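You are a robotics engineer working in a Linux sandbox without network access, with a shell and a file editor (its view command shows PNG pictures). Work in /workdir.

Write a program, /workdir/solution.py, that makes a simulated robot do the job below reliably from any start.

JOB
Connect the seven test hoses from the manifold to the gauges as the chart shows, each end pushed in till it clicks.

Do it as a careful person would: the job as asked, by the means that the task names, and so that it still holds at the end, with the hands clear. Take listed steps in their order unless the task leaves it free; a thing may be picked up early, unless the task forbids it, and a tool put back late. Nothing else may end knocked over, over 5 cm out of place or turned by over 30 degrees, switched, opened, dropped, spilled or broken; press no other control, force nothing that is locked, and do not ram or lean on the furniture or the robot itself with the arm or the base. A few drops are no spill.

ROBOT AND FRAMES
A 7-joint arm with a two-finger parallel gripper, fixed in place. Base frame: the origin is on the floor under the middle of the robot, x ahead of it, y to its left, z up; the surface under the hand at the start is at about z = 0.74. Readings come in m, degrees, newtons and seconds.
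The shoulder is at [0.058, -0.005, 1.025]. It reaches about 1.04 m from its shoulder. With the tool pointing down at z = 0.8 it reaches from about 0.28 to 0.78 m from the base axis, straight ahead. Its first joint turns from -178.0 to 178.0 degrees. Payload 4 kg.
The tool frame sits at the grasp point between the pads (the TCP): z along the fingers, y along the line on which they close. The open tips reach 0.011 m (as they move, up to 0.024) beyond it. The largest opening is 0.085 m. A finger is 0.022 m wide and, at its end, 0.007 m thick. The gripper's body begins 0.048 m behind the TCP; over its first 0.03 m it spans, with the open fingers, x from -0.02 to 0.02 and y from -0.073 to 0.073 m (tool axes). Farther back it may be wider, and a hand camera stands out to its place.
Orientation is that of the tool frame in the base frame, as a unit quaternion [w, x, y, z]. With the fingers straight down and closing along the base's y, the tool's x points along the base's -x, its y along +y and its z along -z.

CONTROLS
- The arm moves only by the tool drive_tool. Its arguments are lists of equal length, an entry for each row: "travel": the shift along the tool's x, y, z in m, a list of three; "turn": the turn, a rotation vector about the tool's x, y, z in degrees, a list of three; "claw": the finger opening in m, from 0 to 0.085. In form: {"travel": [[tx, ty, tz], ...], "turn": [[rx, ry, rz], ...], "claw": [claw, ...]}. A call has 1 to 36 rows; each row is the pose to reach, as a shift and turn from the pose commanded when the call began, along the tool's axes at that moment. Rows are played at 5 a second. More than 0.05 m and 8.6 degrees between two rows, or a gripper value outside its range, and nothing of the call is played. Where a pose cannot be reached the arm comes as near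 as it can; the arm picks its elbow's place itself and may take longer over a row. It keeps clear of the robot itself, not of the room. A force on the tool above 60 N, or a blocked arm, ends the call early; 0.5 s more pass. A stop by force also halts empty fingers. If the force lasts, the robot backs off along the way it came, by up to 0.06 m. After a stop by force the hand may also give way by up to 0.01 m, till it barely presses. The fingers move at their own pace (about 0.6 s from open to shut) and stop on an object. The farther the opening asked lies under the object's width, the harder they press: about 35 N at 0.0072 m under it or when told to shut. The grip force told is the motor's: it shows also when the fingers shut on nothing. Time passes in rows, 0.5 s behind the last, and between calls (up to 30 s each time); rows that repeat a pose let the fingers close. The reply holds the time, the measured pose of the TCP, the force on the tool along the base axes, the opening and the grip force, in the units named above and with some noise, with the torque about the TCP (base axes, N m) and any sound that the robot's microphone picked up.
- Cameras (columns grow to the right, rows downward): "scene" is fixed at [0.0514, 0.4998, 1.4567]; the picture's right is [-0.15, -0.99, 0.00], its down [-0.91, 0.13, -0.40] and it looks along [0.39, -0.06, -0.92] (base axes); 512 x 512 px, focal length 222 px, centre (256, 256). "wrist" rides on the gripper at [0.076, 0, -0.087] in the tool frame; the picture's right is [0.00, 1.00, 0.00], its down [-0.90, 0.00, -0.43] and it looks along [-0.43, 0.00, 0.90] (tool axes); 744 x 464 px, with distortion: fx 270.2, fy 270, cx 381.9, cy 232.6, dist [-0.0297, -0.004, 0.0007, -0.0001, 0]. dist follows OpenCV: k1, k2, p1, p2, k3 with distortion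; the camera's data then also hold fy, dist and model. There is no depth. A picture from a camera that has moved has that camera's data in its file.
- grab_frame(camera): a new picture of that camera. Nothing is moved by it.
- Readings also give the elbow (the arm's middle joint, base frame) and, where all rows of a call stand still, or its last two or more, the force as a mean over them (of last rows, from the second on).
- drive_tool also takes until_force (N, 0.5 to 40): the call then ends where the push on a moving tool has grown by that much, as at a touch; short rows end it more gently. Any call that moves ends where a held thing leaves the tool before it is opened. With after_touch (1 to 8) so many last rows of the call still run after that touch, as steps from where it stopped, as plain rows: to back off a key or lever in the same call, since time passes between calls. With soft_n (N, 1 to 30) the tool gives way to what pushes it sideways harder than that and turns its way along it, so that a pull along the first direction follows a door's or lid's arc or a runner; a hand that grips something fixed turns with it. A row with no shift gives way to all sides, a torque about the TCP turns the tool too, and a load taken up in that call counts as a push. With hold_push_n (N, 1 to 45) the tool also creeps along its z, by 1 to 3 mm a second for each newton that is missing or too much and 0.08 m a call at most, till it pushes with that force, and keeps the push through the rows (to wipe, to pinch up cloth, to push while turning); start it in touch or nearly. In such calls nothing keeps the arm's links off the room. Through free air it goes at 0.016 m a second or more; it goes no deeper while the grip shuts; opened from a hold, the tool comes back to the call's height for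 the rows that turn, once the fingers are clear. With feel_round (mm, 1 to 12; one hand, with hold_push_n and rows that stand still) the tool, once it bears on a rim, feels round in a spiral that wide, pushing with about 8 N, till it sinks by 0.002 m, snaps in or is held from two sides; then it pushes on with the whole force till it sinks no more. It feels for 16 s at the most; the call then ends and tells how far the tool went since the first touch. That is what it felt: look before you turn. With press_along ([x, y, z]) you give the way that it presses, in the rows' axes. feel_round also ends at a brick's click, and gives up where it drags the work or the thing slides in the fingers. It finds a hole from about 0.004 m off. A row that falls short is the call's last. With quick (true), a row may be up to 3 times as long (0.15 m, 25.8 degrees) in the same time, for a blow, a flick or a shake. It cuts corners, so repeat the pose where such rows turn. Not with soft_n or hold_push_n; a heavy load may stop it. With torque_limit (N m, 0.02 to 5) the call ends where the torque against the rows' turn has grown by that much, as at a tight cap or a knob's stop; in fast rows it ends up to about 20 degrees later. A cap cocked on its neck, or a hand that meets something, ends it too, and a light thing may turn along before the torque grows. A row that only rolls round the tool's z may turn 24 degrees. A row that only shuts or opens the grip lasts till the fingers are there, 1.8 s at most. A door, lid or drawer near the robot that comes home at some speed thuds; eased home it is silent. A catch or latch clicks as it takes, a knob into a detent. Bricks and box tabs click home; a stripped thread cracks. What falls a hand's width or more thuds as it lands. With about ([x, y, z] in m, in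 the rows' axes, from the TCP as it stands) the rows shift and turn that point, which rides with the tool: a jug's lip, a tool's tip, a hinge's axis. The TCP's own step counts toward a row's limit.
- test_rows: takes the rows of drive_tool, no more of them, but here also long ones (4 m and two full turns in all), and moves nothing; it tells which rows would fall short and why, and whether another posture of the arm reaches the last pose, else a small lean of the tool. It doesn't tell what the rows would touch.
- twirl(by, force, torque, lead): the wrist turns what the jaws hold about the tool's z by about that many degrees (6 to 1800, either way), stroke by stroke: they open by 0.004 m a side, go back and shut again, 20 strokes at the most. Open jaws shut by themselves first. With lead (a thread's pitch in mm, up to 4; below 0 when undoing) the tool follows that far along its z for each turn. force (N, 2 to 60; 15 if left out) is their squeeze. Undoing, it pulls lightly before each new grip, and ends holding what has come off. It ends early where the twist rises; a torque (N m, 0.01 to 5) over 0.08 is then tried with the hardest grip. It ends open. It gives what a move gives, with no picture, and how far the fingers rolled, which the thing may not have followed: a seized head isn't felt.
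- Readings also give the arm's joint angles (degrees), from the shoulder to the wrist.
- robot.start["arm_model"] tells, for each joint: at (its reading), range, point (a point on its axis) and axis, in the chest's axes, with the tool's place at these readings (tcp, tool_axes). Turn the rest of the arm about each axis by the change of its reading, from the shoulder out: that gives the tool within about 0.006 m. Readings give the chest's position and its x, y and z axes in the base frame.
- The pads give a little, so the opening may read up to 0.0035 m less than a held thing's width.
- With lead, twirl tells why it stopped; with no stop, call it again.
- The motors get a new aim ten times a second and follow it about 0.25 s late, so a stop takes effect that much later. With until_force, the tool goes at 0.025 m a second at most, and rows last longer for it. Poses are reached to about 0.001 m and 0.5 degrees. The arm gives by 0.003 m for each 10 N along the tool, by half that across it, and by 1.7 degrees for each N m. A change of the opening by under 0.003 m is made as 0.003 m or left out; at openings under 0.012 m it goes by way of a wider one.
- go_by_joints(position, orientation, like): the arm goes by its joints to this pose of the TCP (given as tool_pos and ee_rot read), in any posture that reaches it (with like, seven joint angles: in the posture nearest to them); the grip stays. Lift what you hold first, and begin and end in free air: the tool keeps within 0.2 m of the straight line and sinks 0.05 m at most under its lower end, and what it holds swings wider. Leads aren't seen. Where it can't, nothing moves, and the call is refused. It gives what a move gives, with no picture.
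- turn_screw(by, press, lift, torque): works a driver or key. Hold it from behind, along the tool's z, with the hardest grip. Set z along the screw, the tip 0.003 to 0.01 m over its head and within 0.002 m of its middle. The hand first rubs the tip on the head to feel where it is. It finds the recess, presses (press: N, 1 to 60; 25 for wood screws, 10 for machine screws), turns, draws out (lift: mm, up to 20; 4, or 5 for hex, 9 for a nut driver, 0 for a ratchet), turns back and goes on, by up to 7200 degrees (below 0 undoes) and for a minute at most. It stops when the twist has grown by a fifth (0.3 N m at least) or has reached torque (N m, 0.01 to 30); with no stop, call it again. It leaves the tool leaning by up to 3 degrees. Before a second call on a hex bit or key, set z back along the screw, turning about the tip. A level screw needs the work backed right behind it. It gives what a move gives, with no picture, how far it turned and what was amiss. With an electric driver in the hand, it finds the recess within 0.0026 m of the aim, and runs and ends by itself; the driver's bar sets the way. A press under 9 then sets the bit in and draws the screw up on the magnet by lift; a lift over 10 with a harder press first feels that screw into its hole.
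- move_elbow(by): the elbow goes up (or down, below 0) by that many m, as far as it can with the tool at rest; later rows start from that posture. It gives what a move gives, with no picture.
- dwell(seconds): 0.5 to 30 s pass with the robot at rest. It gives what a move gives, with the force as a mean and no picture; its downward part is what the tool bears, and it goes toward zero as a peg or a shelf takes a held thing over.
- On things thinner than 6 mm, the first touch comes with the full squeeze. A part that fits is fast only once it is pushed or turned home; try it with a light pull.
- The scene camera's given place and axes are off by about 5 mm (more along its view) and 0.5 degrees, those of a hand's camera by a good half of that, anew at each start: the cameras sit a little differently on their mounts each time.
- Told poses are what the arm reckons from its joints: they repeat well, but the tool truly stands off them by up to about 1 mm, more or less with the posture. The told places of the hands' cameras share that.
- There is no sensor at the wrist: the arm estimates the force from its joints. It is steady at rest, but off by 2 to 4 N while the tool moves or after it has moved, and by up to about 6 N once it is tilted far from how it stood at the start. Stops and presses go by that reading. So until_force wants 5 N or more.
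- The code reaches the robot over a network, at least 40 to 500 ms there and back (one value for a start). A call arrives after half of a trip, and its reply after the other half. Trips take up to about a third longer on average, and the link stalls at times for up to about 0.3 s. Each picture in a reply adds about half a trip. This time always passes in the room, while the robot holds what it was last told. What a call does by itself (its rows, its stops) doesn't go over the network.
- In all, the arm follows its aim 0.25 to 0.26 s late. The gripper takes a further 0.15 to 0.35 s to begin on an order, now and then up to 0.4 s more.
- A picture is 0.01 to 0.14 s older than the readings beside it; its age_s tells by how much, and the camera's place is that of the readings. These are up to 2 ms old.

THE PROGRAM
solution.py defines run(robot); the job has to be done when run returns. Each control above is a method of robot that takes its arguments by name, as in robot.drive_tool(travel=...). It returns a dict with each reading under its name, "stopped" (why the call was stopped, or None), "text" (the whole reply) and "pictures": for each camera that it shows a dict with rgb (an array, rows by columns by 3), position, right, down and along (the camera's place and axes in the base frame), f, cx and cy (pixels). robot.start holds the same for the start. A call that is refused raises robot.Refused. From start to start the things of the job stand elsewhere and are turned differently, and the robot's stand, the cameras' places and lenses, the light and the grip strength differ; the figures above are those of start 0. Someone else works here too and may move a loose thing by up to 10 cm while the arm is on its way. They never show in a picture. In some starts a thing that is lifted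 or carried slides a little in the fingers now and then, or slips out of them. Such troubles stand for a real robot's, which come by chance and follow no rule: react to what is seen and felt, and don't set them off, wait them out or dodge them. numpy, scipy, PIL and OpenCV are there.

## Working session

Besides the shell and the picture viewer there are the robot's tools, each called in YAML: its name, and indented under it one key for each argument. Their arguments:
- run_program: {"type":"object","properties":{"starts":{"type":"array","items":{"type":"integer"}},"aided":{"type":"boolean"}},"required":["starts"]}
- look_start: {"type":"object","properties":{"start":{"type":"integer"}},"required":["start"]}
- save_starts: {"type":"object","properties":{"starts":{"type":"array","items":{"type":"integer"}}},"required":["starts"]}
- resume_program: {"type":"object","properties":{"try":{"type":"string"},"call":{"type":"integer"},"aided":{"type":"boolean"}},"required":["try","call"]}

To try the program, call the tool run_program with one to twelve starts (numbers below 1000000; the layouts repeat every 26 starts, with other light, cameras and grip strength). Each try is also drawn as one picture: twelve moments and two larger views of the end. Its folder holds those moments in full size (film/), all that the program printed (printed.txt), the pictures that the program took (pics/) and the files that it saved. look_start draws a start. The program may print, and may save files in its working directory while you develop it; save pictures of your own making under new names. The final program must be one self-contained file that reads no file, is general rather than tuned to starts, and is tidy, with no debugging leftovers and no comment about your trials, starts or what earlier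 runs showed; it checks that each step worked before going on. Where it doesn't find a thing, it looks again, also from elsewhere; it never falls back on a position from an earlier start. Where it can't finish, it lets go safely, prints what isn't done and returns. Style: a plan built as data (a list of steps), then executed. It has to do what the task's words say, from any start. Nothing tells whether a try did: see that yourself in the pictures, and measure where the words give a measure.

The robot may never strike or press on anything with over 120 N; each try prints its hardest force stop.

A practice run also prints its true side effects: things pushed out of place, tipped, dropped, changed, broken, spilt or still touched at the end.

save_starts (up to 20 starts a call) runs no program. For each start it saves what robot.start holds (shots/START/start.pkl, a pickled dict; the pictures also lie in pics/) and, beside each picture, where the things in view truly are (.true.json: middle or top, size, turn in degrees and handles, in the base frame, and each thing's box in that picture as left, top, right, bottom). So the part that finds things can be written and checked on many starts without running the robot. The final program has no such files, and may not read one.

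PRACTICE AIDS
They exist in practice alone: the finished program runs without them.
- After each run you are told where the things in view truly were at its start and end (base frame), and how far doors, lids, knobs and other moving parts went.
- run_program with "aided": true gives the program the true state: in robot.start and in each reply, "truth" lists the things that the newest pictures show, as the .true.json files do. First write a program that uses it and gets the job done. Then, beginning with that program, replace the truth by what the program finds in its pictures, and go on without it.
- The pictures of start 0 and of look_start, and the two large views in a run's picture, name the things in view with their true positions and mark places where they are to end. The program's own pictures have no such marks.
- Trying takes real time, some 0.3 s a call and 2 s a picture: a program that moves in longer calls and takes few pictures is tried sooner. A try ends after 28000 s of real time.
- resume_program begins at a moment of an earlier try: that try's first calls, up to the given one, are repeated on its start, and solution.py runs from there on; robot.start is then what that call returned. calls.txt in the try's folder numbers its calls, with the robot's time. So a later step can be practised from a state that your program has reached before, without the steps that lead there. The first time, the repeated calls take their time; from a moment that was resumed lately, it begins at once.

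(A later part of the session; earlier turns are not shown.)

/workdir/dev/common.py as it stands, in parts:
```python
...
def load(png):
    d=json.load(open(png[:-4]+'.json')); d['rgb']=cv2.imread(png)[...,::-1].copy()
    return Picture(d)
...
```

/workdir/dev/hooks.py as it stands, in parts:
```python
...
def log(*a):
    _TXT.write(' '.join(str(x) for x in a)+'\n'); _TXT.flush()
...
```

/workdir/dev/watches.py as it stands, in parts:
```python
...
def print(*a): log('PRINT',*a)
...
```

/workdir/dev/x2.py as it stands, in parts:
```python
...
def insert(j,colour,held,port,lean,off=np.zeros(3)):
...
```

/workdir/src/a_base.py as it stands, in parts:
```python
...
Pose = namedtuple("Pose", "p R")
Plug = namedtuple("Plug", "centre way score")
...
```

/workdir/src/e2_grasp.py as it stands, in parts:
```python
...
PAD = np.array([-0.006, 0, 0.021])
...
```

run_program:
  starts: [1,3,4,5,7,8,9,10,11,13,16,19]
  aided: true

```text
start 1: the program ran to its end; ended at 626 s after 274 calls; force stops 0; side effects: none; picture: runs/030_start1/film.png
truly, at the start (base frame, m): red test hose middle [0.438, 0.192, 0.743]; red hose plug middle [0.341, 0.226, 0.747], turned 163.0 degrees; red hose plug middle [0.379, 0.238, 0.747], turned 51.0 degrees; blue test hose middle [0.067, 0.56, 0.743]; blue hose plug middle [0.15, 0.492, 0.747], turned 152.0 degrees; blue hose plug middle [0.169, 0.527, 0.747], turned 160.0 degrees; yellow test hose middle [0.714, 0.259, 0.743]; yellow hose plug middle [0.64, 0.338, 0.747], turned 126.0 degrees; yellow hose plug middle [0.674, 0.359, 0.747], turned 122.0 degrees; green test hose middle [0.14, 0.733, 0.743]; green hose plug middle [0.237, 0.684, 0.747], turned 167.0 degrees; green hose plug middle [0.248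, 0.722, 0.747], turned 162.0 degrees; white test hose middle [0.49, 0.072, 0.743]; white hose plug middle [0.41, 0.144, 0.747], turned 131.0 degrees; white hose plug middle [0.442, 0.168, 0.747], turned 117.0 degrees; orange test hose middle [0.041, 0.682, 0.743]
truly, at the end (base frame, m): red test hose middle [0.438, 0.192, 0.743]; red hose plug middle [0.341, 0.226, 0.747], turned 143.0 degrees; red hose plug middle [0.378, 0.238, 0.747], turned 103.0 degrees; blue test hose middle [0.067, 0.56, 0.743]; blue hose plug middle [0.15, 0.492, 0.747], turned 152.0 degrees; blue hose plug middle [0.169, 0.527, 0.747], turned 160.0 degrees; yellow test hose middle [0.714, 0.259, 0.743]; yellow hose plug middle [0.64, 0.338, 0.747], turned 126.0 degrees; yellow hose plug middle [0.674, 0.359, 0.747], turned 122.0 degrees; green test hose middle [0.14, 0.733, 0.743]; green hose plug middle [0.237, 0.684, 0.747], turned 167.0 degrees; green hose plug middle [0.248, 0.722, 0.747], turned 162.0 degrees; white test hose middle [0.439, 0.358, 0.859]; white hose plug middle [0.357, 0.379, 0.797], turned 110.0 degrees; white hose plug middle [0.513, 0.406, 0.795], turned 137.0 degrees; orange test hose middle [0.041, 0.682, 0.743]
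seated 2 t 626.1 calls 274

start 3: the program ran to its end; ended at 533 s after 278 calls; force stops 0; side effects: none; picture: runs/030_start3/film.png
truly, at the start (base frame, m): red test hose middle [0.553, 0.101, 0.743]; red hose plug middle [0.467, 0.167, 0.747], turned 128.0 degrees; red hose plug middle [0.497, 0.194, 0.747], turned 122.0 degrees; blue test hose middle [0.079, 0.504, 0.743]; blue hose plug middle [0.129, 0.408, 0.747], turned 129.0 degrees; blue hose plug middle [0.16, 0.433, 0.747], turned 137.0 degrees; yellow test hose middle [0.696, 0.218, 0.746]; yellow hose plug middle [0.643, 0.309, 0.747], turned 87.0 degrees; yellow hose plug middle [0.676, 0.326, 0.747], turned 146.0 degrees; green test hose middle [0.233, 0.695, 0.743]; green hose plug middle [0.314, 0.623, 0.747], turned 153.0 degrees; green hose plug middle [0.335, 0.658, 0.747], turned 148.0 degrees; white test hose middle [0.471, 0.069, 0.743]; white hose plug middle [0.377, 0.12, 0.747], turned 147.0 degrees; white hose plug middle [0.402, 0.151, 0.747], turned 137.0 degrees; orange test hose middle [0.168, 0.588, 0.743]
truly, at the end (base frame, m): red test hose middle [0.552, 0.103, 0.743]; red hose plug middle [0.467, 0.167, 0.747], turned 118.0 degrees; red hose plug middle [0.496, 0.197, 0.747], turned 132.0 degrees; blue test hose middle [0.079, 0.504, 0.743]; blue hose plug middle [0.129, 0.408, 0.747], turned 129.0 degrees; blue hose plug middle [0.16, 0.433, 0.747], turned 137.0 degrees; yellow test hose middle [0.376, 0.423, 0.829]; yellow hose plug middle [0.294, 0.371, 0.795], turned -7.0 degrees; yellow hose plug middle [0.449, 0.399, 0.795], turned 17.0 degrees; green test hose middle [0.233, 0.695, 0.743]; green hose plug middle [0.314, 0.623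, 0.747], turned 153.0 degrees; green hose plug middle [0.335, 0.658, 0.747], turned 148.0 degrees; white test hose middle [0.471, 0.069, 0.743]; white hose plug middle [0.377, 0.12, 0.747], turned 147.0 degrees; white hose plug middle [0.402, 0.151, 0.747], turned 137.0 degrees; orange test hose middle [0.168, 0.588, 0.743]
seated 4 t 532.6 calls 278

start 4: the program ran to its end; ended at 636 s after 265 calls; force stops 0; side effects: none; picture: runs/030_start4/film.png
truly, at the start (base frame, m): red test hose middle [0.538, 0.251, 0.747]; red hose plug middle [0.47, 0.324, 0.747], turned 39.0 degrees; red hose plug middle [0.498, 0.353, 0.747], turned 119.0 degrees; blue test hose middle [0.007, 0.619, 0.743]; blue hose plug middle [0.05, 0.52, 0.747], turned 125.0 degrees; blue hose plug middle [0.083, 0.543, 0.747], turned -171.0 degrees; yellow test hose middle [0.724, 0.342, 0.743]; yellow hose plug middle [0.618, 0.363, 0.747], turned 162.0 degrees; yellow hose plug middle [0.633, 0.4, 0.747], turned 158.0 degrees; green test hose middle [0.214, 0.754, 0.743]; green hose plug middle [0.276, 0.665, 0.747], turned 139.0 degrees; green hose plug middle [0.304, 0.694, 0.747], turned 134.0 degrees; white test hose middle [0.529, 0.121, 0.743]; white hose plug middle [0.422, 0.132, 0.747], turned 168.0 degrees; white hose plug middle [0.433, 0.171, 0.747], turned 162.0 degrees; orange test hose middle [0.119, 0.528, 0.743]
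truly, at the end (base frame, m): red hose plug middle [0.47, 0.324, 0.747], turned 68.0 degrees; red hose plug middle [0.498, 0.353, 0.747], turned 81.0 degrees; blue test hose middle [0.007, 0.619, 0.743]; blue hose plug middle [0.05, 0.52, 0.747], turned 125.0 degrees; blue hose plug middle [0.083, 0.543, 0.747], turned 100.0 degrees; yellow test hose middle [0.354, 0.5, 0.822]; yellow hose plug middle [0.449, 0.471, 0.795], turned -138.0 degrees; yellow hose plug middle [0.293, 0.442, 0.796], turned 153.0 degrees; green test hose middle [0.214, 0.754, 0.743]; green hose plug middle [0.276, 0.665, 0.747], turned 139.0 degrees; green hose plug middle [0.304, 0.694, 0.747], turned 134.0 degrees; white test hose middle [0.529, 0.121, 0.743]; white hose plug middle [0.422, 0.132, 0.747], turned 168.0 degrees; white hose plug middle [0.433, 0.171, 0.747], turned 162.0 degrees; orange test hose middle [0.116, 0.529, 0.743]; orange hose plug middle [0.17, 0.431, 0.747], turned 114.0 degrees
seated 2 t 635.4 calls 265

start 5: the program ran to its end; ended at 677 s after 353 calls; force stops 0; side effects: none; picture: runs/030_start5/film.png
truly, at the start (base frame, m): red test hose middle [0.442, 0.085, 0.751]; red hose plug middle [0.358, 0.141, 0.749], turned 55.0 degrees; red hose plug middle [0.376, 0.17, 0.749], turned 33.0 degrees; blue test hose middle [0.057, 0.454, 0.743]; blue hose plug middle [0.154, 0.407, 0.747], turned 165.0 degrees; blue hose plug middle [0.165, 0.446, 0.747], turned 173.0 degrees; yellow test hose middle [0.757, 0.265, 0.743]; yellow hose plug middle [0.655, 0.301, 0.747], turned 153.0 degrees; yellow hose plug middle [0.675, 0.335, 0.747], turned 150.0 degrees; green test hose middle [0.222, 0.682, 0.743]; green hose plug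 middle [0.314, 0.626, 0.747], turned 163.0 degrees; green hose plug middle [0.328, 0.664, 0.747], turned 158.0 degrees; white test hose middle [0.532, 0.041, 0.744]; white hose plug middle [0.435, 0.087, 0.748], turned -15.0 degrees; orange test hose middle [0.165, 0.629, 0.743]; orange hose plug middle [0.237, 0.549, 0.747], turned 145.0 degrees
truly, at the end (base frame, m): red test hose middle [0.441, 0.084, 0.75]; red hose plug middle [0.357, 0.138, 0.749], turned 49.0 degrees; red hose plug middle [0.373, 0.168, 0.748], turned 35.0 degrees; blue test hose middle [0.057, 0.454, 0.743]; blue hose plug middle [0.154, 0.407, 0.747], turned 165.0 degrees; blue hose plug middle [0.165, 0.446, 0.747], turned 173.0 degrees; yellow test hose middle [0.757, 0.265, 0.743]; yellow hose plug middle [0.655, 0.301, 0.747], turned 153.0 degrees; yellow hose plug middle [0.675, 0.335, 0.747], turned 150.0 degrees; green test hose middle [0.222, 0.682, 0.743]; green hose plug middle [0.314, 0.626, 0.747], turned 163.0 degrees; green hose plug middle [0.328, 0.664, 0.747], turned 158.0 degrees; white test hose middle [0.532, 0.041, 0.744]; white hose plug middle [0.427, 0.057, 0.747], turned 157.0 degrees; white hose plug middle [0.435, 0.087, 0.748], turned -14.0 degrees; orange test hose middle [0.165, 0.629, 0.743]
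seated 2 t 676.6 calls 353

start 7: the program ran to its end; ended at 531 s after 280 calls; force stops 0; side effects: none; picture: runs/030_start7/film.png
truly, at the start (base frame, m): red test hose middle [0.599, 0.1, 0.743]; red hose plug middle [0.556, 0.2, 0.747], turned 107.0 degrees; blue test hose middle [0.084, 0.594, 0.743]; blue hose plug middle [0.093, 0.486, 0.747], turned 111.0 degrees; blue hose plug middle [0.131, 0.498, 0.747], turned 115.0 degrees; yellow test hose middle [0.777, 0.313, 0.743]; yellow hose plug middle [0.67, 0.323, 0.747], turned 167.0 degrees; green test hose middle [0.24, 0.778, 0.743]; green hose plug middle [0.26, 0.671, 0.747], turned 115.0 degrees; green hose plug middle [0.297, 0.686, 0.747], turned 110.0 degrees; white test hose middle [0.549, 0.049, 0.743]; white hose plug middle [0.451, 0.094, 0.747], turned 151.0 degrees; white hose plug middle [0.474, 0.126, 0.747], turned 141.0 degrees; orange test hose middle [0.101, 0.672, 0.745]; orange hose plug middle [0.145, 0.574, 0.748], turned -55.0 degrees; orange hose plug middle [0.179, 0.597, 0.747], turned 59.0 degrees
truly, at the end (base frame, m): red test hose middle [0.597, 0.099, 0.743]; red hose plug middle [0.523, 0.177, 0.747], turned 122.0 degrees; red hose plug middle [0.556, 0.199, 0.747], turned 112.0 degrees; blue test hose middle [0.084, 0.594, 0.743]; yellow test hose middle [0.772, 0.296, 0.743]; white test hose middle [0.47, 0.405, 0.823]; white hose plug middle [0.548, 0.372, 0.795], turned 140.0 degrees; white hose plug middle [0.392, 0.343, 0.795], turned -26.0 degrees; orange test hose middle [0.101, 0.672, 0.745]; black test hose middle [0.446, 0.364, 0.842]; black hose plug middle [0.516, 0.403, 0.795], turned -53.0 degrees; black hose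 plug middle [0.456, 0.279, 0.795], turned 86.0 degrees; hose chart middle [0.614, 0.716, 0.913], turned -54.0 degrees
seated 4 t 531.5 calls 280

start 8: the program ran to its end; ended at 530 s after 236 calls; force stops 0; side effects: none; picture: runs/030_start8/film.png
truly, at the start (base frame, m): red test hose middle [0.399, -0.19, 0.745]; red hose plug middle [0.434, -0.088, 0.747], turned 44.0 degrees; red hose plug middle [0.469, -0.108, 0.747], turned 74.0 degrees; blue test hose middle [0.475, 0.366, 0.743]; blue hose plug middle [0.421, 0.274, 0.747], turned 73.0 degrees; blue hose plug middle [0.456, 0.259, 0.747], turned 77.0 degrees; yellow test hose middle [0.811, -0.276, 0.743]; yellow hose plug middle [0.742, -0.192, 0.747], turned 122.0 degrees; yellow hose plug middle [0.777, -0.173, 0.747], turned 119.0 degrees; green test hose middle [0.648, 0.369, 0.743]; green hose plug middle [0.618, 0.265, 0.747], turned 88.0 degrees; green hose plug middle [0.658, 0.261, 0.747], turned 83.0 degrees; white test hose middle [0.377, -0.275, 0.743]; white hose plug middle [0.409, -0.172, 0.747], turned 51.0 degrees; white hose plug middle [0.444, -0.19, 0.747], turned 50.0 degrees; orange test hose middle [0.538, 0.374, 0.745]
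truly, at the end (base frame, m): red test hose middle [0.399, -0.19, 0.745]; red hose plug middle [0.434, -0.088, 0.747], turned 44.0 degrees; red hose plug middle [0.469, -0.108, 0.747], turned 74.0 degrees; blue test hose middle [0.475, 0.366, 0.743]; blue hose plug middle [0.421, 0.274, 0.747], turned 73.0 degrees; blue hose plug middle [0.456, 0.259, 0.747], turned 77.0 degrees; yellow test hose middle [0.811, -0.276, 0.743]; yellow hose plug middle [0.742, -0.192, 0.747], turned 122.0 degrees; yellow hose plug middle [0.777, -0.173, 0.747], turned 119.0 degrees; green test hose middle [0.648, 0.369, 0.743]; white test hose middle [0.377, -0.275, 0.743]; white hose plug middle [0.409, -0.172, 0.747], turned 49.0 degrees; white hose plug middle [0.444, -0.19, 0.747], turned 47.0 degrees; orange test hose middle [0.538, 0.374, 0.745]; orange hose plug middle [0.573, 0.272, 0.747], turned 26.0 degrees; black test hose middle [0.584, -0.105, 0.841]
seated 2 t 530.0 calls 236

start 9: the program ran to its end; ended at 587 s after 328 calls; force stops 0; side effects: none; picture: runs/030_start9/film.png
truly, at the start (base frame, m): red test hose middle [0.453, 0.135, 0.743]; red hose plug middle [0.347, 0.155, 0.747], turned 150.0 degrees; red hose plug middle [0.361, 0.192, 0.747], turned 146.0 degrees; blue test hose middle [0.17, 0.541, 0.743]; blue hose plug middle [0.255, 0.474, 0.747], turned 152.0 degrees; blue hose plug middle [0.273, 0.509, 0.747], turned 160.0 degrees; yellow test hose middle [0.739, 0.24, 0.743]; yellow hose plug middle [0.631, 0.249, 0.747], turned 168.0 degrees; yellow hose plug middle [0.642, 0.288, 0.747], turned 164.0 degrees; green test hose middle [0.168, 0.702, 0.743]; green hose plug middle [0.208, 0.601, 0.747], turned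 126.0 degrees; green hose plug middle [0.241, 0.623, 0.747], turned 121.0 degrees; white test hose middle [0.486, -0.026, 0.743]; white hose plug middle [0.44, 0.071, 0.747], turned 80.0 degrees; white hose plug middle [0.478, 0.081, 0.748], turned 105.0 degrees; orange test hose middle [0.059, 0.559, 0.743]
truly, at the end (base frame, m): red test hose middle [0.453, 0.133, 0.743]; red hose plug middle [0.347, 0.155, 0.747], turned 148.0 degrees; red hose plug middle [0.362, 0.192, 0.747], turned 147.0 degrees; blue test hose middle [0.17, 0.541, 0.743]; blue hose plug middle [0.255, 0.474, 0.747], turned 152.0 degrees; blue hose plug middle [0.273, 0.509, 0.747], turned 160.0 degrees; yellow test hose middle [0.739, 0.24, 0.743]; yellow hose plug middle [0.631, 0.249, 0.747], turned 168.0 degrees; yellow hose plug middle [0.642, 0.288, 0.747], turned 164.0 degrees; green test hose middle [0.168, 0.702, 0.743]; green hose plug middle [0.208, 0.601, 0.747], turned 126.0 degrees; green hose plug middle [0.241, 0.623, 0.747], turned 121.0 degrees; white test hose middle [0.419, 0.328, 0.824]; white hose plug middle [0.357, 0.308, 0.795], turned 95.0 degrees; white hose plug middle [0.513, 0.336, 0.795], turned 165.0 degrees; orange test hose middle [0.059, 0.559, 0.743]
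seated 3 t 587.4 calls 328

start 10: the program ran to its end; ended at 590 s after 295 calls; force stops 0; side effects: none; picture: runs/030_start10/film.png
truly, at the start (base frame, m): red test hose middle [0.423, 0.172, 0.743]; red hose plug middle [0.315, 0.171, 0.747], turned 160.0 degrees; red hose plug middle [0.321, 0.211, 0.747], turned 153.0 degrees; blue test hose middle [0.067, 0.478, 0.743]; blue hose plug middle [0.139, 0.398, 0.747], turned 141.0 degrees; blue hose plug middle [0.163, 0.43, 0.747], turned 148.0 degrees; yellow test hose middle [0.693, 0.279, 0.743]; yellow hose plug middle [0.588, 0.302, 0.747], turned 160.0 degrees; yellow hose plug middle [0.603, 0.339, 0.747], turned 157.0 degrees; green test hose middle [0.203, 0.776, 0.743]; green hose plug middle [0.258, 0.683, 0.747], turned 135.0 degrees; green hose plug middle [0.288, 0.71, 0.747], turned 130.0 degrees; white test hose middle [0.517, 0.116, 0.745]; white hose plug middle [0.424, 0.171, 0.748], turned -42.0 degrees; white hose plug middle [0.456, 0.206, 0.748], turned -46.0 degrees; orange test hose middle [0.035, 0.56, 0.743]
truly, at the end (base frame, m): red test hose middle [0.423, 0.17, 0.743]; red hose plug middle [0.314, 0.169, 0.747], turned 175.0 degrees; red hose plug middle [0.322, 0.21, 0.747], turned 151.0 degrees; blue test hose middle [0.067, 0.478, 0.743]; blue hose plug middle [0.139, 0.398, 0.747], turned 141.0 degrees; blue hose plug middle [0.163, 0.43, 0.747], turned 148.0 degrees; yellow test hose middle [0.693, 0.279, 0.743]; yellow hose plug middle [0.588, 0.302, 0.747], turned -135.0 degrees; green test hose middle [0.203, 0.776, 0.743]; green hose plug middle [0.258, 0.683, 0.747], turned 135.0 degrees; green hose plug middle [0.288,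 0.71, 0.747], turned 130.0 degrees; white test hose middle [0.405, 0.318, 0.819]; white hose plug middle [0.322, 0.342, 0.796], turned -36.0 degrees; white hose plug middle [0.477, 0.371, 0.795], turned 78.0 degrees; orange test hose middle [0.035, 0.56, 0.743]; orange hose plug middle [0.117, 0.49, 0.747], turned 149.0 degrees
seated 4 t 590.0 calls 295

start 11: the program ran to its end; ended at 631 s after 332 calls; force stops 0; side effects: none; picture: runs/030_start11/film.png
truly, at the start (base frame, m): red test hose middle [0.575, 0.229, 0.743]; red hose plug middle [0.476, 0.273, 0.747], turned 150.0 degrees; red hose plug middle [0.511, 0.293, 0.747], turned 95.0 degrees; blue test hose middle [0.152, 0.681, 0.743]; blue hose plug middle [0.19, 0.58, 0.747], turned 121.0 degrees; blue hose plug middle [0.224, 0.6, 0.747], turned 129.0 degrees; yellow test hose middle [0.83, 0.349, 0.743]; yellow hose plug middle [0.728, 0.386, 0.747], turned 153.0 degrees; yellow hose plug middle [0.749, 0.42, 0.747], turned 149.0 degrees; green test hose middle [0.24, 0.77, 0.745]; green hose plug middle [0.334, 0.716, 0.747], turned 72.0 degrees; green hose plug middle [0.344, 0.746, 0.747], turned 82.0 degrees; white test hose middle [0.602, 0.112, 0.743]; white hose plug middle [0.531, 0.193, 0.747], turned 125.0 degrees; white hose plug middle [0.565, 0.213, 0.747], turned 104.0 degrees; orange test hose middle [0.197, 0.723, 0.743]
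truly, at the end (base frame, m): red test hose middle [0.441, 0.582, 0.82]; red hose plug middle [0.336, 0.541, 0.796], turned -37.0 degrees; red hose plug middle [0.492, 0.569, 0.795], turned 112.0 degrees; blue test hose middle [0.152, 0.681, 0.743]; blue hose plug middle [0.19, 0.58, 0.747], turned 121.0 degrees; blue hose plug middle [0.224, 0.6, 0.747], turned 129.0 degrees; green test hose middle [0.24, 0.77, 0.745]; green hose plug middle [0.334, 0.716, 0.747], turned 72.0 degrees; green hose plug middle [0.344, 0.746, 0.747], turned 82.0 degrees; white test hose middle [0.603, 0.112, 0.743]; white hose plug middle [0.531, 0.193, 0.747], turned 125.0 degrees; white hose plug middle [0.564, 0.212, 0.747], turned 118.0 degrees; orange test hose middle [0.197, 0.723, 0.743]; orange hose plug middle [0.254, 0.63, 0.747], turned 135.0 degrees; orange hose plug middle [0.279, 0.657, 0.747], turned 119.0 degrees; black hose plug middle [0.63, 0.326, 0.747], turned 165.0 degrees
seated 2 t 631.1 calls 332

start 13: the program ran to its end; ended at 480 s after 256 calls; force stops 0; side effects: th black hose is still touched; picture: runs/030_start13/film.png
truly, at the start (base frame, m): red test hose middle [0.572, 0.091, 0.743]; red hose plug middle [0.477, 0.142, 0.747], turned 137.0 degrees; red hose plug middle [0.503, 0.173, 0.747], turned 131.0 degrees; blue test hose middle [0.101, 0.501, 0.743]; blue hose plug middle [0.139, 0.4, 0.747], turned 122.0 degrees; blue hose plug middle [0.173, 0.421, 0.747], turned 130.0 degrees; yellow test hose middle [0.706, 0.177, 0.743]; yellow hose plug middle [0.637, 0.26, 0.747], turned 123.0 degrees; yellow hose plug middle [0.672, 0.28, 0.747], turned 119.0 degrees; green test hose middle [0.254, 0.714, 0.743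]; green hose plug middle [0.265, 0.606, 0.747], turned 110.0 degrees; green hose plug middle [0.303, 0.618, 0.747], turned 105.0 degrees; white test hose middle [0.4, 0.101, 0.743]; white hose plug middle [0.338, 0.188, 0.747], turned 120.0 degrees; white hose plug middle [0.374, 0.205, 0.747], turned 111.0 degrees; orange test hose middle [0.13, 0.595, 0.743]
truly, at the end (base frame, m): red test hose middle [0.578, 0.109, 0.743]; red hose plug middle [0.496, 0.182, 0.747], turned 146.0 degrees; blue test hose middle [0.101, 0.501, 0.743]; blue hose plug middle [0.139, 0.4, 0.747], turned 122.0 degrees; blue hose plug middle [0.173, 0.421, 0.747], turned 130.0 degrees; yellow test hose middle [0.706, 0.177, 0.743]; yellow hose plug middle [0.637, 0.26, 0.747], turned 123.0 degrees; yellow hose plug middle [0.672, 0.28, 0.747], turned 119.0 degrees; green test hose middle [0.254, 0.714, 0.743]; green hose plug middle [0.265, 0.606, 0.747], turned 110.0 degrees; green hose plug middle [0.303, 0.618, 0.747], turned 105.0 degrees; white test hose middle [0.442, 0.37, 0.832]; white hose plug middle [0.512, 0.336, 0.795], turned 77.0 degrees; white hose plug middle [0.357, 0.308, 0.795], turned -17.0 degrees; orange test hose middle [0.13, 0.595, 0.743]; orange hose plug middle [0.181, 0.5, 0.747], turned 131.0 degrees
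seated 4 t 480.4 calls 256

start 16: the program ran to its end; ended at 646 s after 322 calls; force stops 0; side effects: none; picture: runs/030_start16/film.png
truly, at the start (base frame, m): red test hose middle [0.167, -0.338, 0.743]; red hose plug middle [0.265, -0.292, 0.747], turned 12.0 degrees; red hose plug middle [0.275, -0.331, 0.747], turned -43.0 degrees; blue test hose middle [0.54, -0.028, 0.743]; blue hose plug middle [0.473, -0.112, 0.747], turned 63.0 degrees; blue hose plug middle [0.509, -0.131, 0.747], turned 70.0 degrees; yellow test hose middle [0.296, -0.673, 0.743]; yellow hose plug middle [0.372, -0.596, 0.747], turned 38.0 degrees; yellow hose plug middle [0.395, -0.629, 0.747], turned 34.0 degrees; green test hose middle [0.858, -0.243, 0.743]; green hose plug middle [0.751, -0.264, 0.747], turned 25.0 degrees; green hose plug middle [0.766, -0.301, 0.747], turned 20.0 degrees; white test hose middle [0.112, -0.448, 0.743]; white hose plug middle [0.193, -0.377, 0.747], turned 37.0 degrees; white hose plug middle [0.213, -0.411, 0.747], turned 28.0 degrees; orange test hose middle [0.685, -0.121, 0.743]
truly, at the end (base frame, m): red test hose middle [0.167, -0.338, 0.743]; red hose plug middle [0.265, -0.292, 0.747], turned 12.0 degrees; red hose plug middle [0.275, -0.331, 0.747], turned -41.0 degrees; blue test hose middle [0.54, -0.028, 0.743]; blue hose plug middle [0.473, -0.112, 0.747], turned 63.0 degrees; blue hose plug middle [0.509, -0.131, 0.747], turned 70.0 degrees; yellow test hose middle [0.296, -0.673, 0.743]; yellow hose plug middle [0.372, -0.596, 0.747], turned 38.0 degrees; green test hose middle [0.858, -0.243, 0.743]; green hose plug middle [0.751, -0.264, 0.747], turned 25.0 degrees; white test hose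 middle [0.479, -0.393, 0.831]; white hose plug middle [0.443, -0.476, 0.795], turned 81.0 degrees; white hose plug middle [0.414, -0.321, 0.795], turned -92.0 degrees; orange test hose middle [0.685, -0.121, 0.743]; orange hose plug middle [0.645, -0.221, 0.747], turned 81.0 degrees; black test hose middle [0.367, -0.438, 0.855]
seated 4 t 646.1 calls 322

start 19: the program ran to its end; ended at 626 s after 271 calls; force stops 0; side effects: none; picture: runs/030_start19/film.png
truly, at the start (base frame, m): red test hose middle [0.595, 0.228, 0.743]; red hose plug middle [0.496, 0.272, 0.747], turned 142.0 degrees; red hose plug middle [0.519, 0.305, 0.747], turned 136.0 degrees; blue test hose middle [-0.038, 0.623, 0.743]; blue hose plug middle [0.057, 0.573, 0.747], turned 165.0 degrees; blue hose plug middle [0.069, 0.611, 0.747], turned -146.0 degrees; yellow test hose middle [0.719, 0.424, 0.743]; yellow hose plug middle [0.627, 0.48, 0.747], turned 142.0 degrees; yellow hose plug middle [0.653, 0.51, 0.747], turned 138.0 degrees; green test hose middle [0.184, 0.763, 0.743]; green hose plug middle [0.273, 0.701, 0.747], turned 159.0 degrees; green hose plug middle [0.289, 0.738, 0.748], turned 156.0 degrees; white test hose middle [0.477, 0.177, 0.743]; white hose plug middle [0.391, 0.241, 0.747], turned 138.0 degrees; white hose plug middle [0.42, 0.269, 0.747], turned 129.0 degrees; orange test hose middle [0.09, 0.733, 0.743]
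truly, at the end (base frame, m): red test hose middle [0.595, 0.228, 0.743]; red hose plug middle [0.496, 0.272, 0.747], turned 142.0 degrees; red hose plug middle [0.519, 0.305, 0.747], turned 136.0 degrees; blue test hose middle [-0.038, 0.623, 0.743]; yellow test hose middle [0.719, 0.424, 0.743]; yellow hose plug middle [0.627, 0.48, 0.747], turned 142.0 degrees; yellow hose plug middle [0.653, 0.51, 0.747], turned 138.0 degrees; green test hose middle [0.184, 0.763, 0.743]; green hose plug middle [0.273, 0.701, 0.747], turned 159.0 degrees; green hose plug middle [0.289, 0.738, 0.748], turned 156.0 degrees; white test hose middle [0.444, 0.431, 0.832]; white hose plug middle [0.357, 0.449, 0.795], turned -7.0 degrees; white hose plug middle [0.513, 0.477, 0.795], turned 114.0 degrees; orange test hose middle [0.09, 0.733, 0.743]; black test hose middle [0.501, 0.441, 0.843]; black hose plug middle [0.421, 0.386, 0.795], turned 101.0 degrees
seated 4 t 626.2 calls 271
```

```bash
cd /workdir; ls runs | tail -12; for d in runs/030_*; do echo == $d; grep -E "PRINT|FAILED|Error" $d/log.txt | cut -c1-150; done
```

```text
030_start1
030_start10
030_start11
030_start13
030_start16
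030_start19
030_start3
030_start4
030_start5
030_start7
030_start8
030_start9
== runs/030_start1
PRINT plug in both ends of the white hose: the fingers did not get hold of the white hose
PRINT plug in both ends of the white hose: the fingers did not get hold of the white hose
PRINT plug in both ends of the white hose: the arm found no way to a pose
PRINT plug in both ends of the white hose: the plug slipped out of the fingers
PRINT plug in both ends of the white hose: the plug slipped out of the fingers
== runs/030_start10
PRINT plug in one end of the white hose: the plug slipped out of the fingers
PRINT plug in one end of the white hose: the hand was stopped or fell short
PRINT plug in one end of the white hose: the fingers did not get hold of the white hose
== runs/030_start11
PRINT plug in both ends of the red hose: the plug sticks at the mouth of port RELIEF
PRINT plug in both ends of the red hose: the plug slipped out of the fingers
PRINT plug in both ends of the red hose: the plug did not stay in port RELIEF
== runs/030_start13
PRINT plug in one end of the black hose: the plug slipped out of the fingers
== runs/030_start16
PRINT plug in both ends of the black hose: the plug slipped out of the fingers
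PRINT plug in both ends of the black hose: the plug slipped out of the fingers
== runs/030_start19
PRINT plug in both ends of the white hose: the plug slipped out of the fingers
== runs/030_start3
== runs/030_start4
PRINT plug in one end of the yellow hose: the plug slipped out of the fingers
PRINT plug in both ends of the yellow hose: the fingers did not get hold of the yellow hose
== runs/030_start5
PRINT plug in both ends of the black hose: the arm found no way to a pose
PRINT plug in both ends of the black hose: the hand was stopped or fell short
PRINT plug in both ends of the black hose: the hand was stopped or fell short
PRINT plug in both ends of the black hose: the hand was stopped or fell short
PRINT plug in both ends of the black hose: the plug sticks at the mouth of port RETURN
== runs/030_start7
== runs/030_start8
PRINT plug in one end of the black hose: the plug slipped out of the fingers
PRINT plug in both ends of the black hose: the hand was stopped or fell short
PRINT plug in both ends of the black hose: the hand was stopped or fell short
== runs/030_start9
PRINT plug in both ends of the white hose: the plug did not find port INLET
```

```bash
cd /workdir; cat > dev/t_sq.py <<'EOF'
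import sys,glob; sys.path.insert(0,'/workdir/dev')
from common import *
for name in sys.argv[1:]:
  for d in sorted(glob.glob(f'/workdir/runs/{name}*')):
    L=pickle.load(open(d+'/log.pkl','rb')); M={e['call']:e for e in L if e['kind']=='move'}
    for i,e in enumerate(L):
        if e['kind']=='state' and e['at']=='square':
            s=e['state']; held=Plug(*s['held']); col=s['colour']; anch=col in s['seated'].values()
            end=[f for f in L[i+1:] if f['kind']=='square' or f['kind']=='state'][0]
            out=[]
            for c in [e['call']]+list(range(max(end['call']-4,e['call']+1),end['call']+1)):
                m=M[c]; P=Pose(*m['pose']); T=[t for t in m['truth'] if t[0]==col+' hose plug' and np.linalg.norm(t[1]-P.p)<0.04]
                t=''
                if T:
                    k=min(T,key=lambda t:np.linalg.norm(t[1]-P.p-P.R@PAD)); q=P.R.T@(k[1]-P.p)*1000; t='(%.0f,%.0f|%s)'%(q[0],q[2],k[2])
                out.append('%.1f%s%+.0fN'%(m['o']*1000,t,m['F'][2]))
            print(d.split('start')[-1],e['call'],col[:3],'A' if anch else '-','t%.0f'%(90-np.degrees(np.arctan2(held.way[0],held.way[2]))),'ok' if end['kind']=='square' else 'NO',' '.join(out))
EOF
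export OMP_NUM_THREADS=1; python3 dev/t_sq.py 030 | cut -c1-170
```

```text
1 42 whi - t56 ok 17.2(-5,22|90)+2N 17.2(-6,22|90)+2N 17.2(-5,22|90)+5N 17.2(-5,21|90)+4N 17.2(-4,21|90)+1N
1 165 whi A t45 NO 15.1(-5,21|57)-0N 15.1(-4,21|90)+5N 14.1+1N 14.1+1N 0.0+1N 0.0-0N
1 187 whi A t45 NO 17.2(-4,21|71)+0N 17.2(-4,21|91)+2N 15.5+2N 15.5+1N 0.0+1N 0.0+1N
1 223 whi A t56 ok 17.2(-5,22|79)-3N 17.2(-6,22|90)+2N 18.5(-0,25|82)-1N 18.1(0,25|84)-1N 17.2(1,27|87)-1N 14.7(-0,28|88)-3N
10 42 whi - t56 NO 17.3(-5,21|89)+1N 17.3(-6,21|90)+3N 16.3(1,29|90)+1N 16.1(2,30|90)-0N 9.2(6,35|90)+0N 9.2(6,35|90)-2N
10 78 whi - t20 NO 15.6(-7,24|76)+1N 15.6(-7,24|76)-0N 15.6(-7,24|93)+1N 15.6(-6,24|93)+2N 17.3(-4,23|77)+2N 14.9(-4,21|92)-1N
10 105 whi - t56 ok 17.3(-5,21|74)+1N 17.3(-5,21|90)+0N 17.3(-2,21|76)-1N 17.3(-2,19|78)+0N 17.3(-2,19|80)-1N 17.3(-2,20|80)-3N
10 156 whi A t20 ok 16.8(-7,23|90)+2N 16.8(-7,22|90)+4N 17.3(-7,22|90)+3N 15.6(-4,19|90)+2N 14.9(-4,19|90)+3N 14.9(-4,20|90)+1N
10 200 bla - t35 ok 17.3+1N 17.3+3N 17.3+2N 17.3+1N 17.3+1N 17.3-1N
10 247 bla A t20 ok 17.3+1N 17.3+4N 16.1+2N 16.3-0N 15.1-1N 15.1-2N
11 42 red - t56 ok 17.3(-7,21|90)+4N 17.3(-7,21|90)+4N 17.3(-6,20|90)+6N 17.3(-6,20|90)+5N 17.3(-5,19|90)+2N
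11 100 red A t45 ok 14.9(-5,20|45)+2N 14.9(-6,21|89)+7N 14.9(-10,13|87)+4N 14.9(-10,12|94)+3N 14.9(-10,12|94)+3N 14.9(-10,12|94)+1N
11 174 red A t10 NO 15.7(-9,24|70)+3N 15.7(-8,24|87)+1N 14.0(-27,20|83)+1N 14.0(-20,-8|76)-0N 0.0(-21,-9|77)-1N 0.0-3N
11 211 red A t0 ok 15.1(-6,20|65)+4N 15.1(-7,20|88)+3N 14.9(-2,16|66)+2N 14.9(1,13|89)-2N 14.9(1,13|88)-2N 14.9(2,12|88)-3N
11 282 red A t45 ok 17.3(-6,21|90)+2N 17.3(-6,21|90)+3N 17.3(-5,20|90)+1N 17.3(-5,19|93)+1N 17.3(-5,19|92)+3N 17.3(-5,20|92)-3N
13 42 bla - t45 NO 16.8+1N 16.8+5N 16.3+1N 16.0+4N 15.6+4N 9.2+1N
13 72 bla - t56 ok 17.2+1N 17.2+4N 17.2+3N 17.2+1N 17.2+1N 17.2-0N
13 128 bla A t57 ok 16.8-1N 16.3-1N 15.6-0N 14.8-0N 14.8-2N
13 173 whi - t45 ok 17.2(-7,21|90)-0N 17.2(-6,21|90)-0N 17.2(-6,21|90)+5N 17.2(-6,21|90)+5N 17.2(-5,20|89)+1N
13 220 whi A t45 ok 16.8(-5,21|69)+0N 16.8(-6,22|90)+0N 15.6(0,25|85)-0N 15.1(-0,25|93)+1N 15.1(0,25|92)+2N 15.1(0,25|92)-2N
16 42 whi - t56 ok 17.1(-7,22|90)-4N 17.1(-7,22|90)-4N 17.1(-6,22|90)-0N 17.1(-6,22|90)-1N 17.1(-6,21|90)-4N
16 88 whi A t35 ok 17.1(-6,21|90)+1N 17.1(-6,21|90)+2N 18.0(-0,23|90)+0N 17.7(-2,25|90)+3N 17.7(-2,25|90)+3N 17.7(-2,25|90)-2N
16 134 bla - t56 ok 17.1-3N 17.1+1N 17.1-2N 17.1+1N 17.1+0N 17.1-3N
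16 213 bla A t56 NO 16.8+2N 14.8-0N 13.9-1N 13.9+1N 0.0+1N 0.0-2N
16 233 bla A t45 NO 15.1-1N 15.1+1N 13.9-0N 13.9-1N 0.0-1N 0.0+0N
16 275 bla A t45 ok 17.1-2N 17.1-2N 17.1+0N 17.1+0N 17.1-4N
19 42 whi - t56 ok 17.2(-6,23|90)+2N 17.2(-6,23|90)+2N 17.2(-5,22|90)+6N 17.2(-6,21|90)+5N 17.2(-5,22|90)-1N
19 108 whi A t35 NO 17.2(-5,22|90)+1N 17.2(-5,22|90)+4N 16.0+2N 16.0+3N 3.6+3N 3.6-2N
19 127 whi A t45 ok 17.2(-6,22|90)+0N 17.2(-6,22|90)+4N 17.2(-0,25|90)+2N 17.2(-1,26|96)+1N 17.2(-1,26|96)+3N 17.2(-1,26|95)-2N
19 174 bla - t20 ok 17.2+1N 17.2+2N 17.2+1N 17.2+3N 17.2+4N 17.2+0N
19 230 bla A t45 ok 17.2+1N 17.2+3N 18.4+1N 18.0+2N 17.2+3N 15.1-0N
3 42 yel - t56 ok 17.3(-7,21|90)+1N 17.3(-7,21|90)+1N 17.3(-7,21|90)+4N 17.3(-7,21|90)+4N 17.3(-6,21|90)+0N
3 93 yel A t35 ok 15.3(-6,21|64)+2N 15.3(-6,21|90)+6N 15.0(-2,19|67)+1N 15.0(-2,19|89)-0N 15.0(-2,20|88)-0N 15.0(-2,19|88)-2N
3 145 bla - t0 ok 17.3+1N 17.3+0N 17.3+0N 17.3+1N 17.3+3N 17.3-1N
3 234 bla A t45 ok 17.3-1N 17.3-2N 17.3+0N 17.3+2N 17.3-2N
4 42 yel - t10 NO 15.6(-6,24|90)+2N 15.6(-6,24|90)+1N 15.3(-1,26|90)+1N 15.3(-2,31|90)+4N 9.2(1,35|90)+4N 9.2(1,35|90)-1N
4 72 yel - t0 ok 17.3(-8,21|94)+1N 17.3(-7,21|95)+2N 17.3(-9,21|91)+1N 16.0(-6,14|97)+3N 15.0(-7,14|96)+3N 15.0(-7,14|96)+0N
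4 226 yel A t56 ok 17.3(-5,22|90)+0N 17.3(-6,21|90)+0N 18.0(-4,23|90)-0N 17.7(-3,23|90)+3N 17.7(-4,24|90)+3N 17.7(-3,23|90)-2N
5 42 bla - t35 ok 17.3+2N 17.3+3N 17.3+1N 17.3+2N 17.3+2N 17.3-2N
5 90 bla A t45 ok 17.5+4N 18.4+3N 18.0+6N 17.5+7N 17.5+1N
5 116 bla A t20 NO 17.3+1N 17.3-1N 17.3+2N 17.3+2N 14.9+2N 15.6+0N
5 151 bla A t10 NO 15.6+3N 15.6-0N 15.6+0N 14.4-1N 14.9+4N 0.0+5N
5 168 bla A t10 NO 16.1+2N 16.1+2N 15.6+1N 16.8+12N 16.3+11N 0.0+2N
5 186 bla A t0 ok 17.3+3N 17.3+4N 16.3+3N 16.1+2N 14.9+4N 14.9-0N
5 277 bla A t10 ok 15.6+2N 15.6+1N 16.8+1N 16.8+10N 16.8+10N 15.6-0N
7 42 whi - t56 ok 17.2(-6,21|90)-0N 17.2(-6,21|90)-1N 17.2(-5,20|90)+2N 17.2(-5,21|90)+2N 17.2(-5,20|90)-2N
7 97 whi A t-10 ok 17.2(-6,21|88)+0N 17.2(-5,21|94)+1N 15.9(-7,20|87)+1N 15.9(-6,16|90)+1N 14.9(-5,16|90)+0N 14.9(-6,17|90)-3N
7 145 bla - t56 ok 17.2-0N 17.2+4N 18.0+2N 18.0+3N 18.0+3N 17.6-2N
7 228 bla A t35 ok 17.2(-6,22|90)-1N 17.2(-7,21|90)+1N 17.2(-5,21|90)+1N 17.2(-5,21|90)+1N 17.2(-5,21|90)+2N 17.2(-5,21|90)-3N
8 42 bla - t56 NO 17.1+1N 17.1+2N 17.9+2N 17.9+3N 9.1+5N 9.1+0N
8 72 bla - t56 ok 17.1+1N 17.1+0N 25.8+2N 17.1+2N 17.1-2N
8 120 bla A t10 NO 17.1+0N 17.1+0N 17.1+1N 17.1+0N 6.8-3N
8 137 bla A t10 NO 15.6+2N 15.2-1N 16.3+14N 10.6+18N 0.4-1N
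8 171 bla A t10 ok 17.1-1N 17.1+2N 17.1+1N 17.1-0N 17.1-1N 17.1-2N
9 42 whi - t56 ok 17.0(-5,21|90)-5N 17.0(-6,21|90)+0N 17.0(-7,17|90)-1N 17.0(-6,17|90)-3N 17.0(-6,17|90)-4N 17.0(-7,17|90)-7N
9 91 whi A t45 ok 17.0(-5,22|85)+2N 17.0(-6,21|91)+1N 17.7(5,28|73)+0N 17.7(5,28|85)+2N 15.2(5,29|83)+2N 15.2(5,30|83)-4N
9 233 whi A t56 ok 17.0(-6,21|71)+4N 17.0(-5,20|91)+6N 17.0(-6,16|78)+4N 17.0(-5,16|77)+6N 17.0(-5,16|79)+6N 17.0(-6,16|78)+1N
9 286 bla - t56 ok 17.0-4N 17.0-1N 17.0-2N 17.0-2N 17.0-4N 17.0-6N
```

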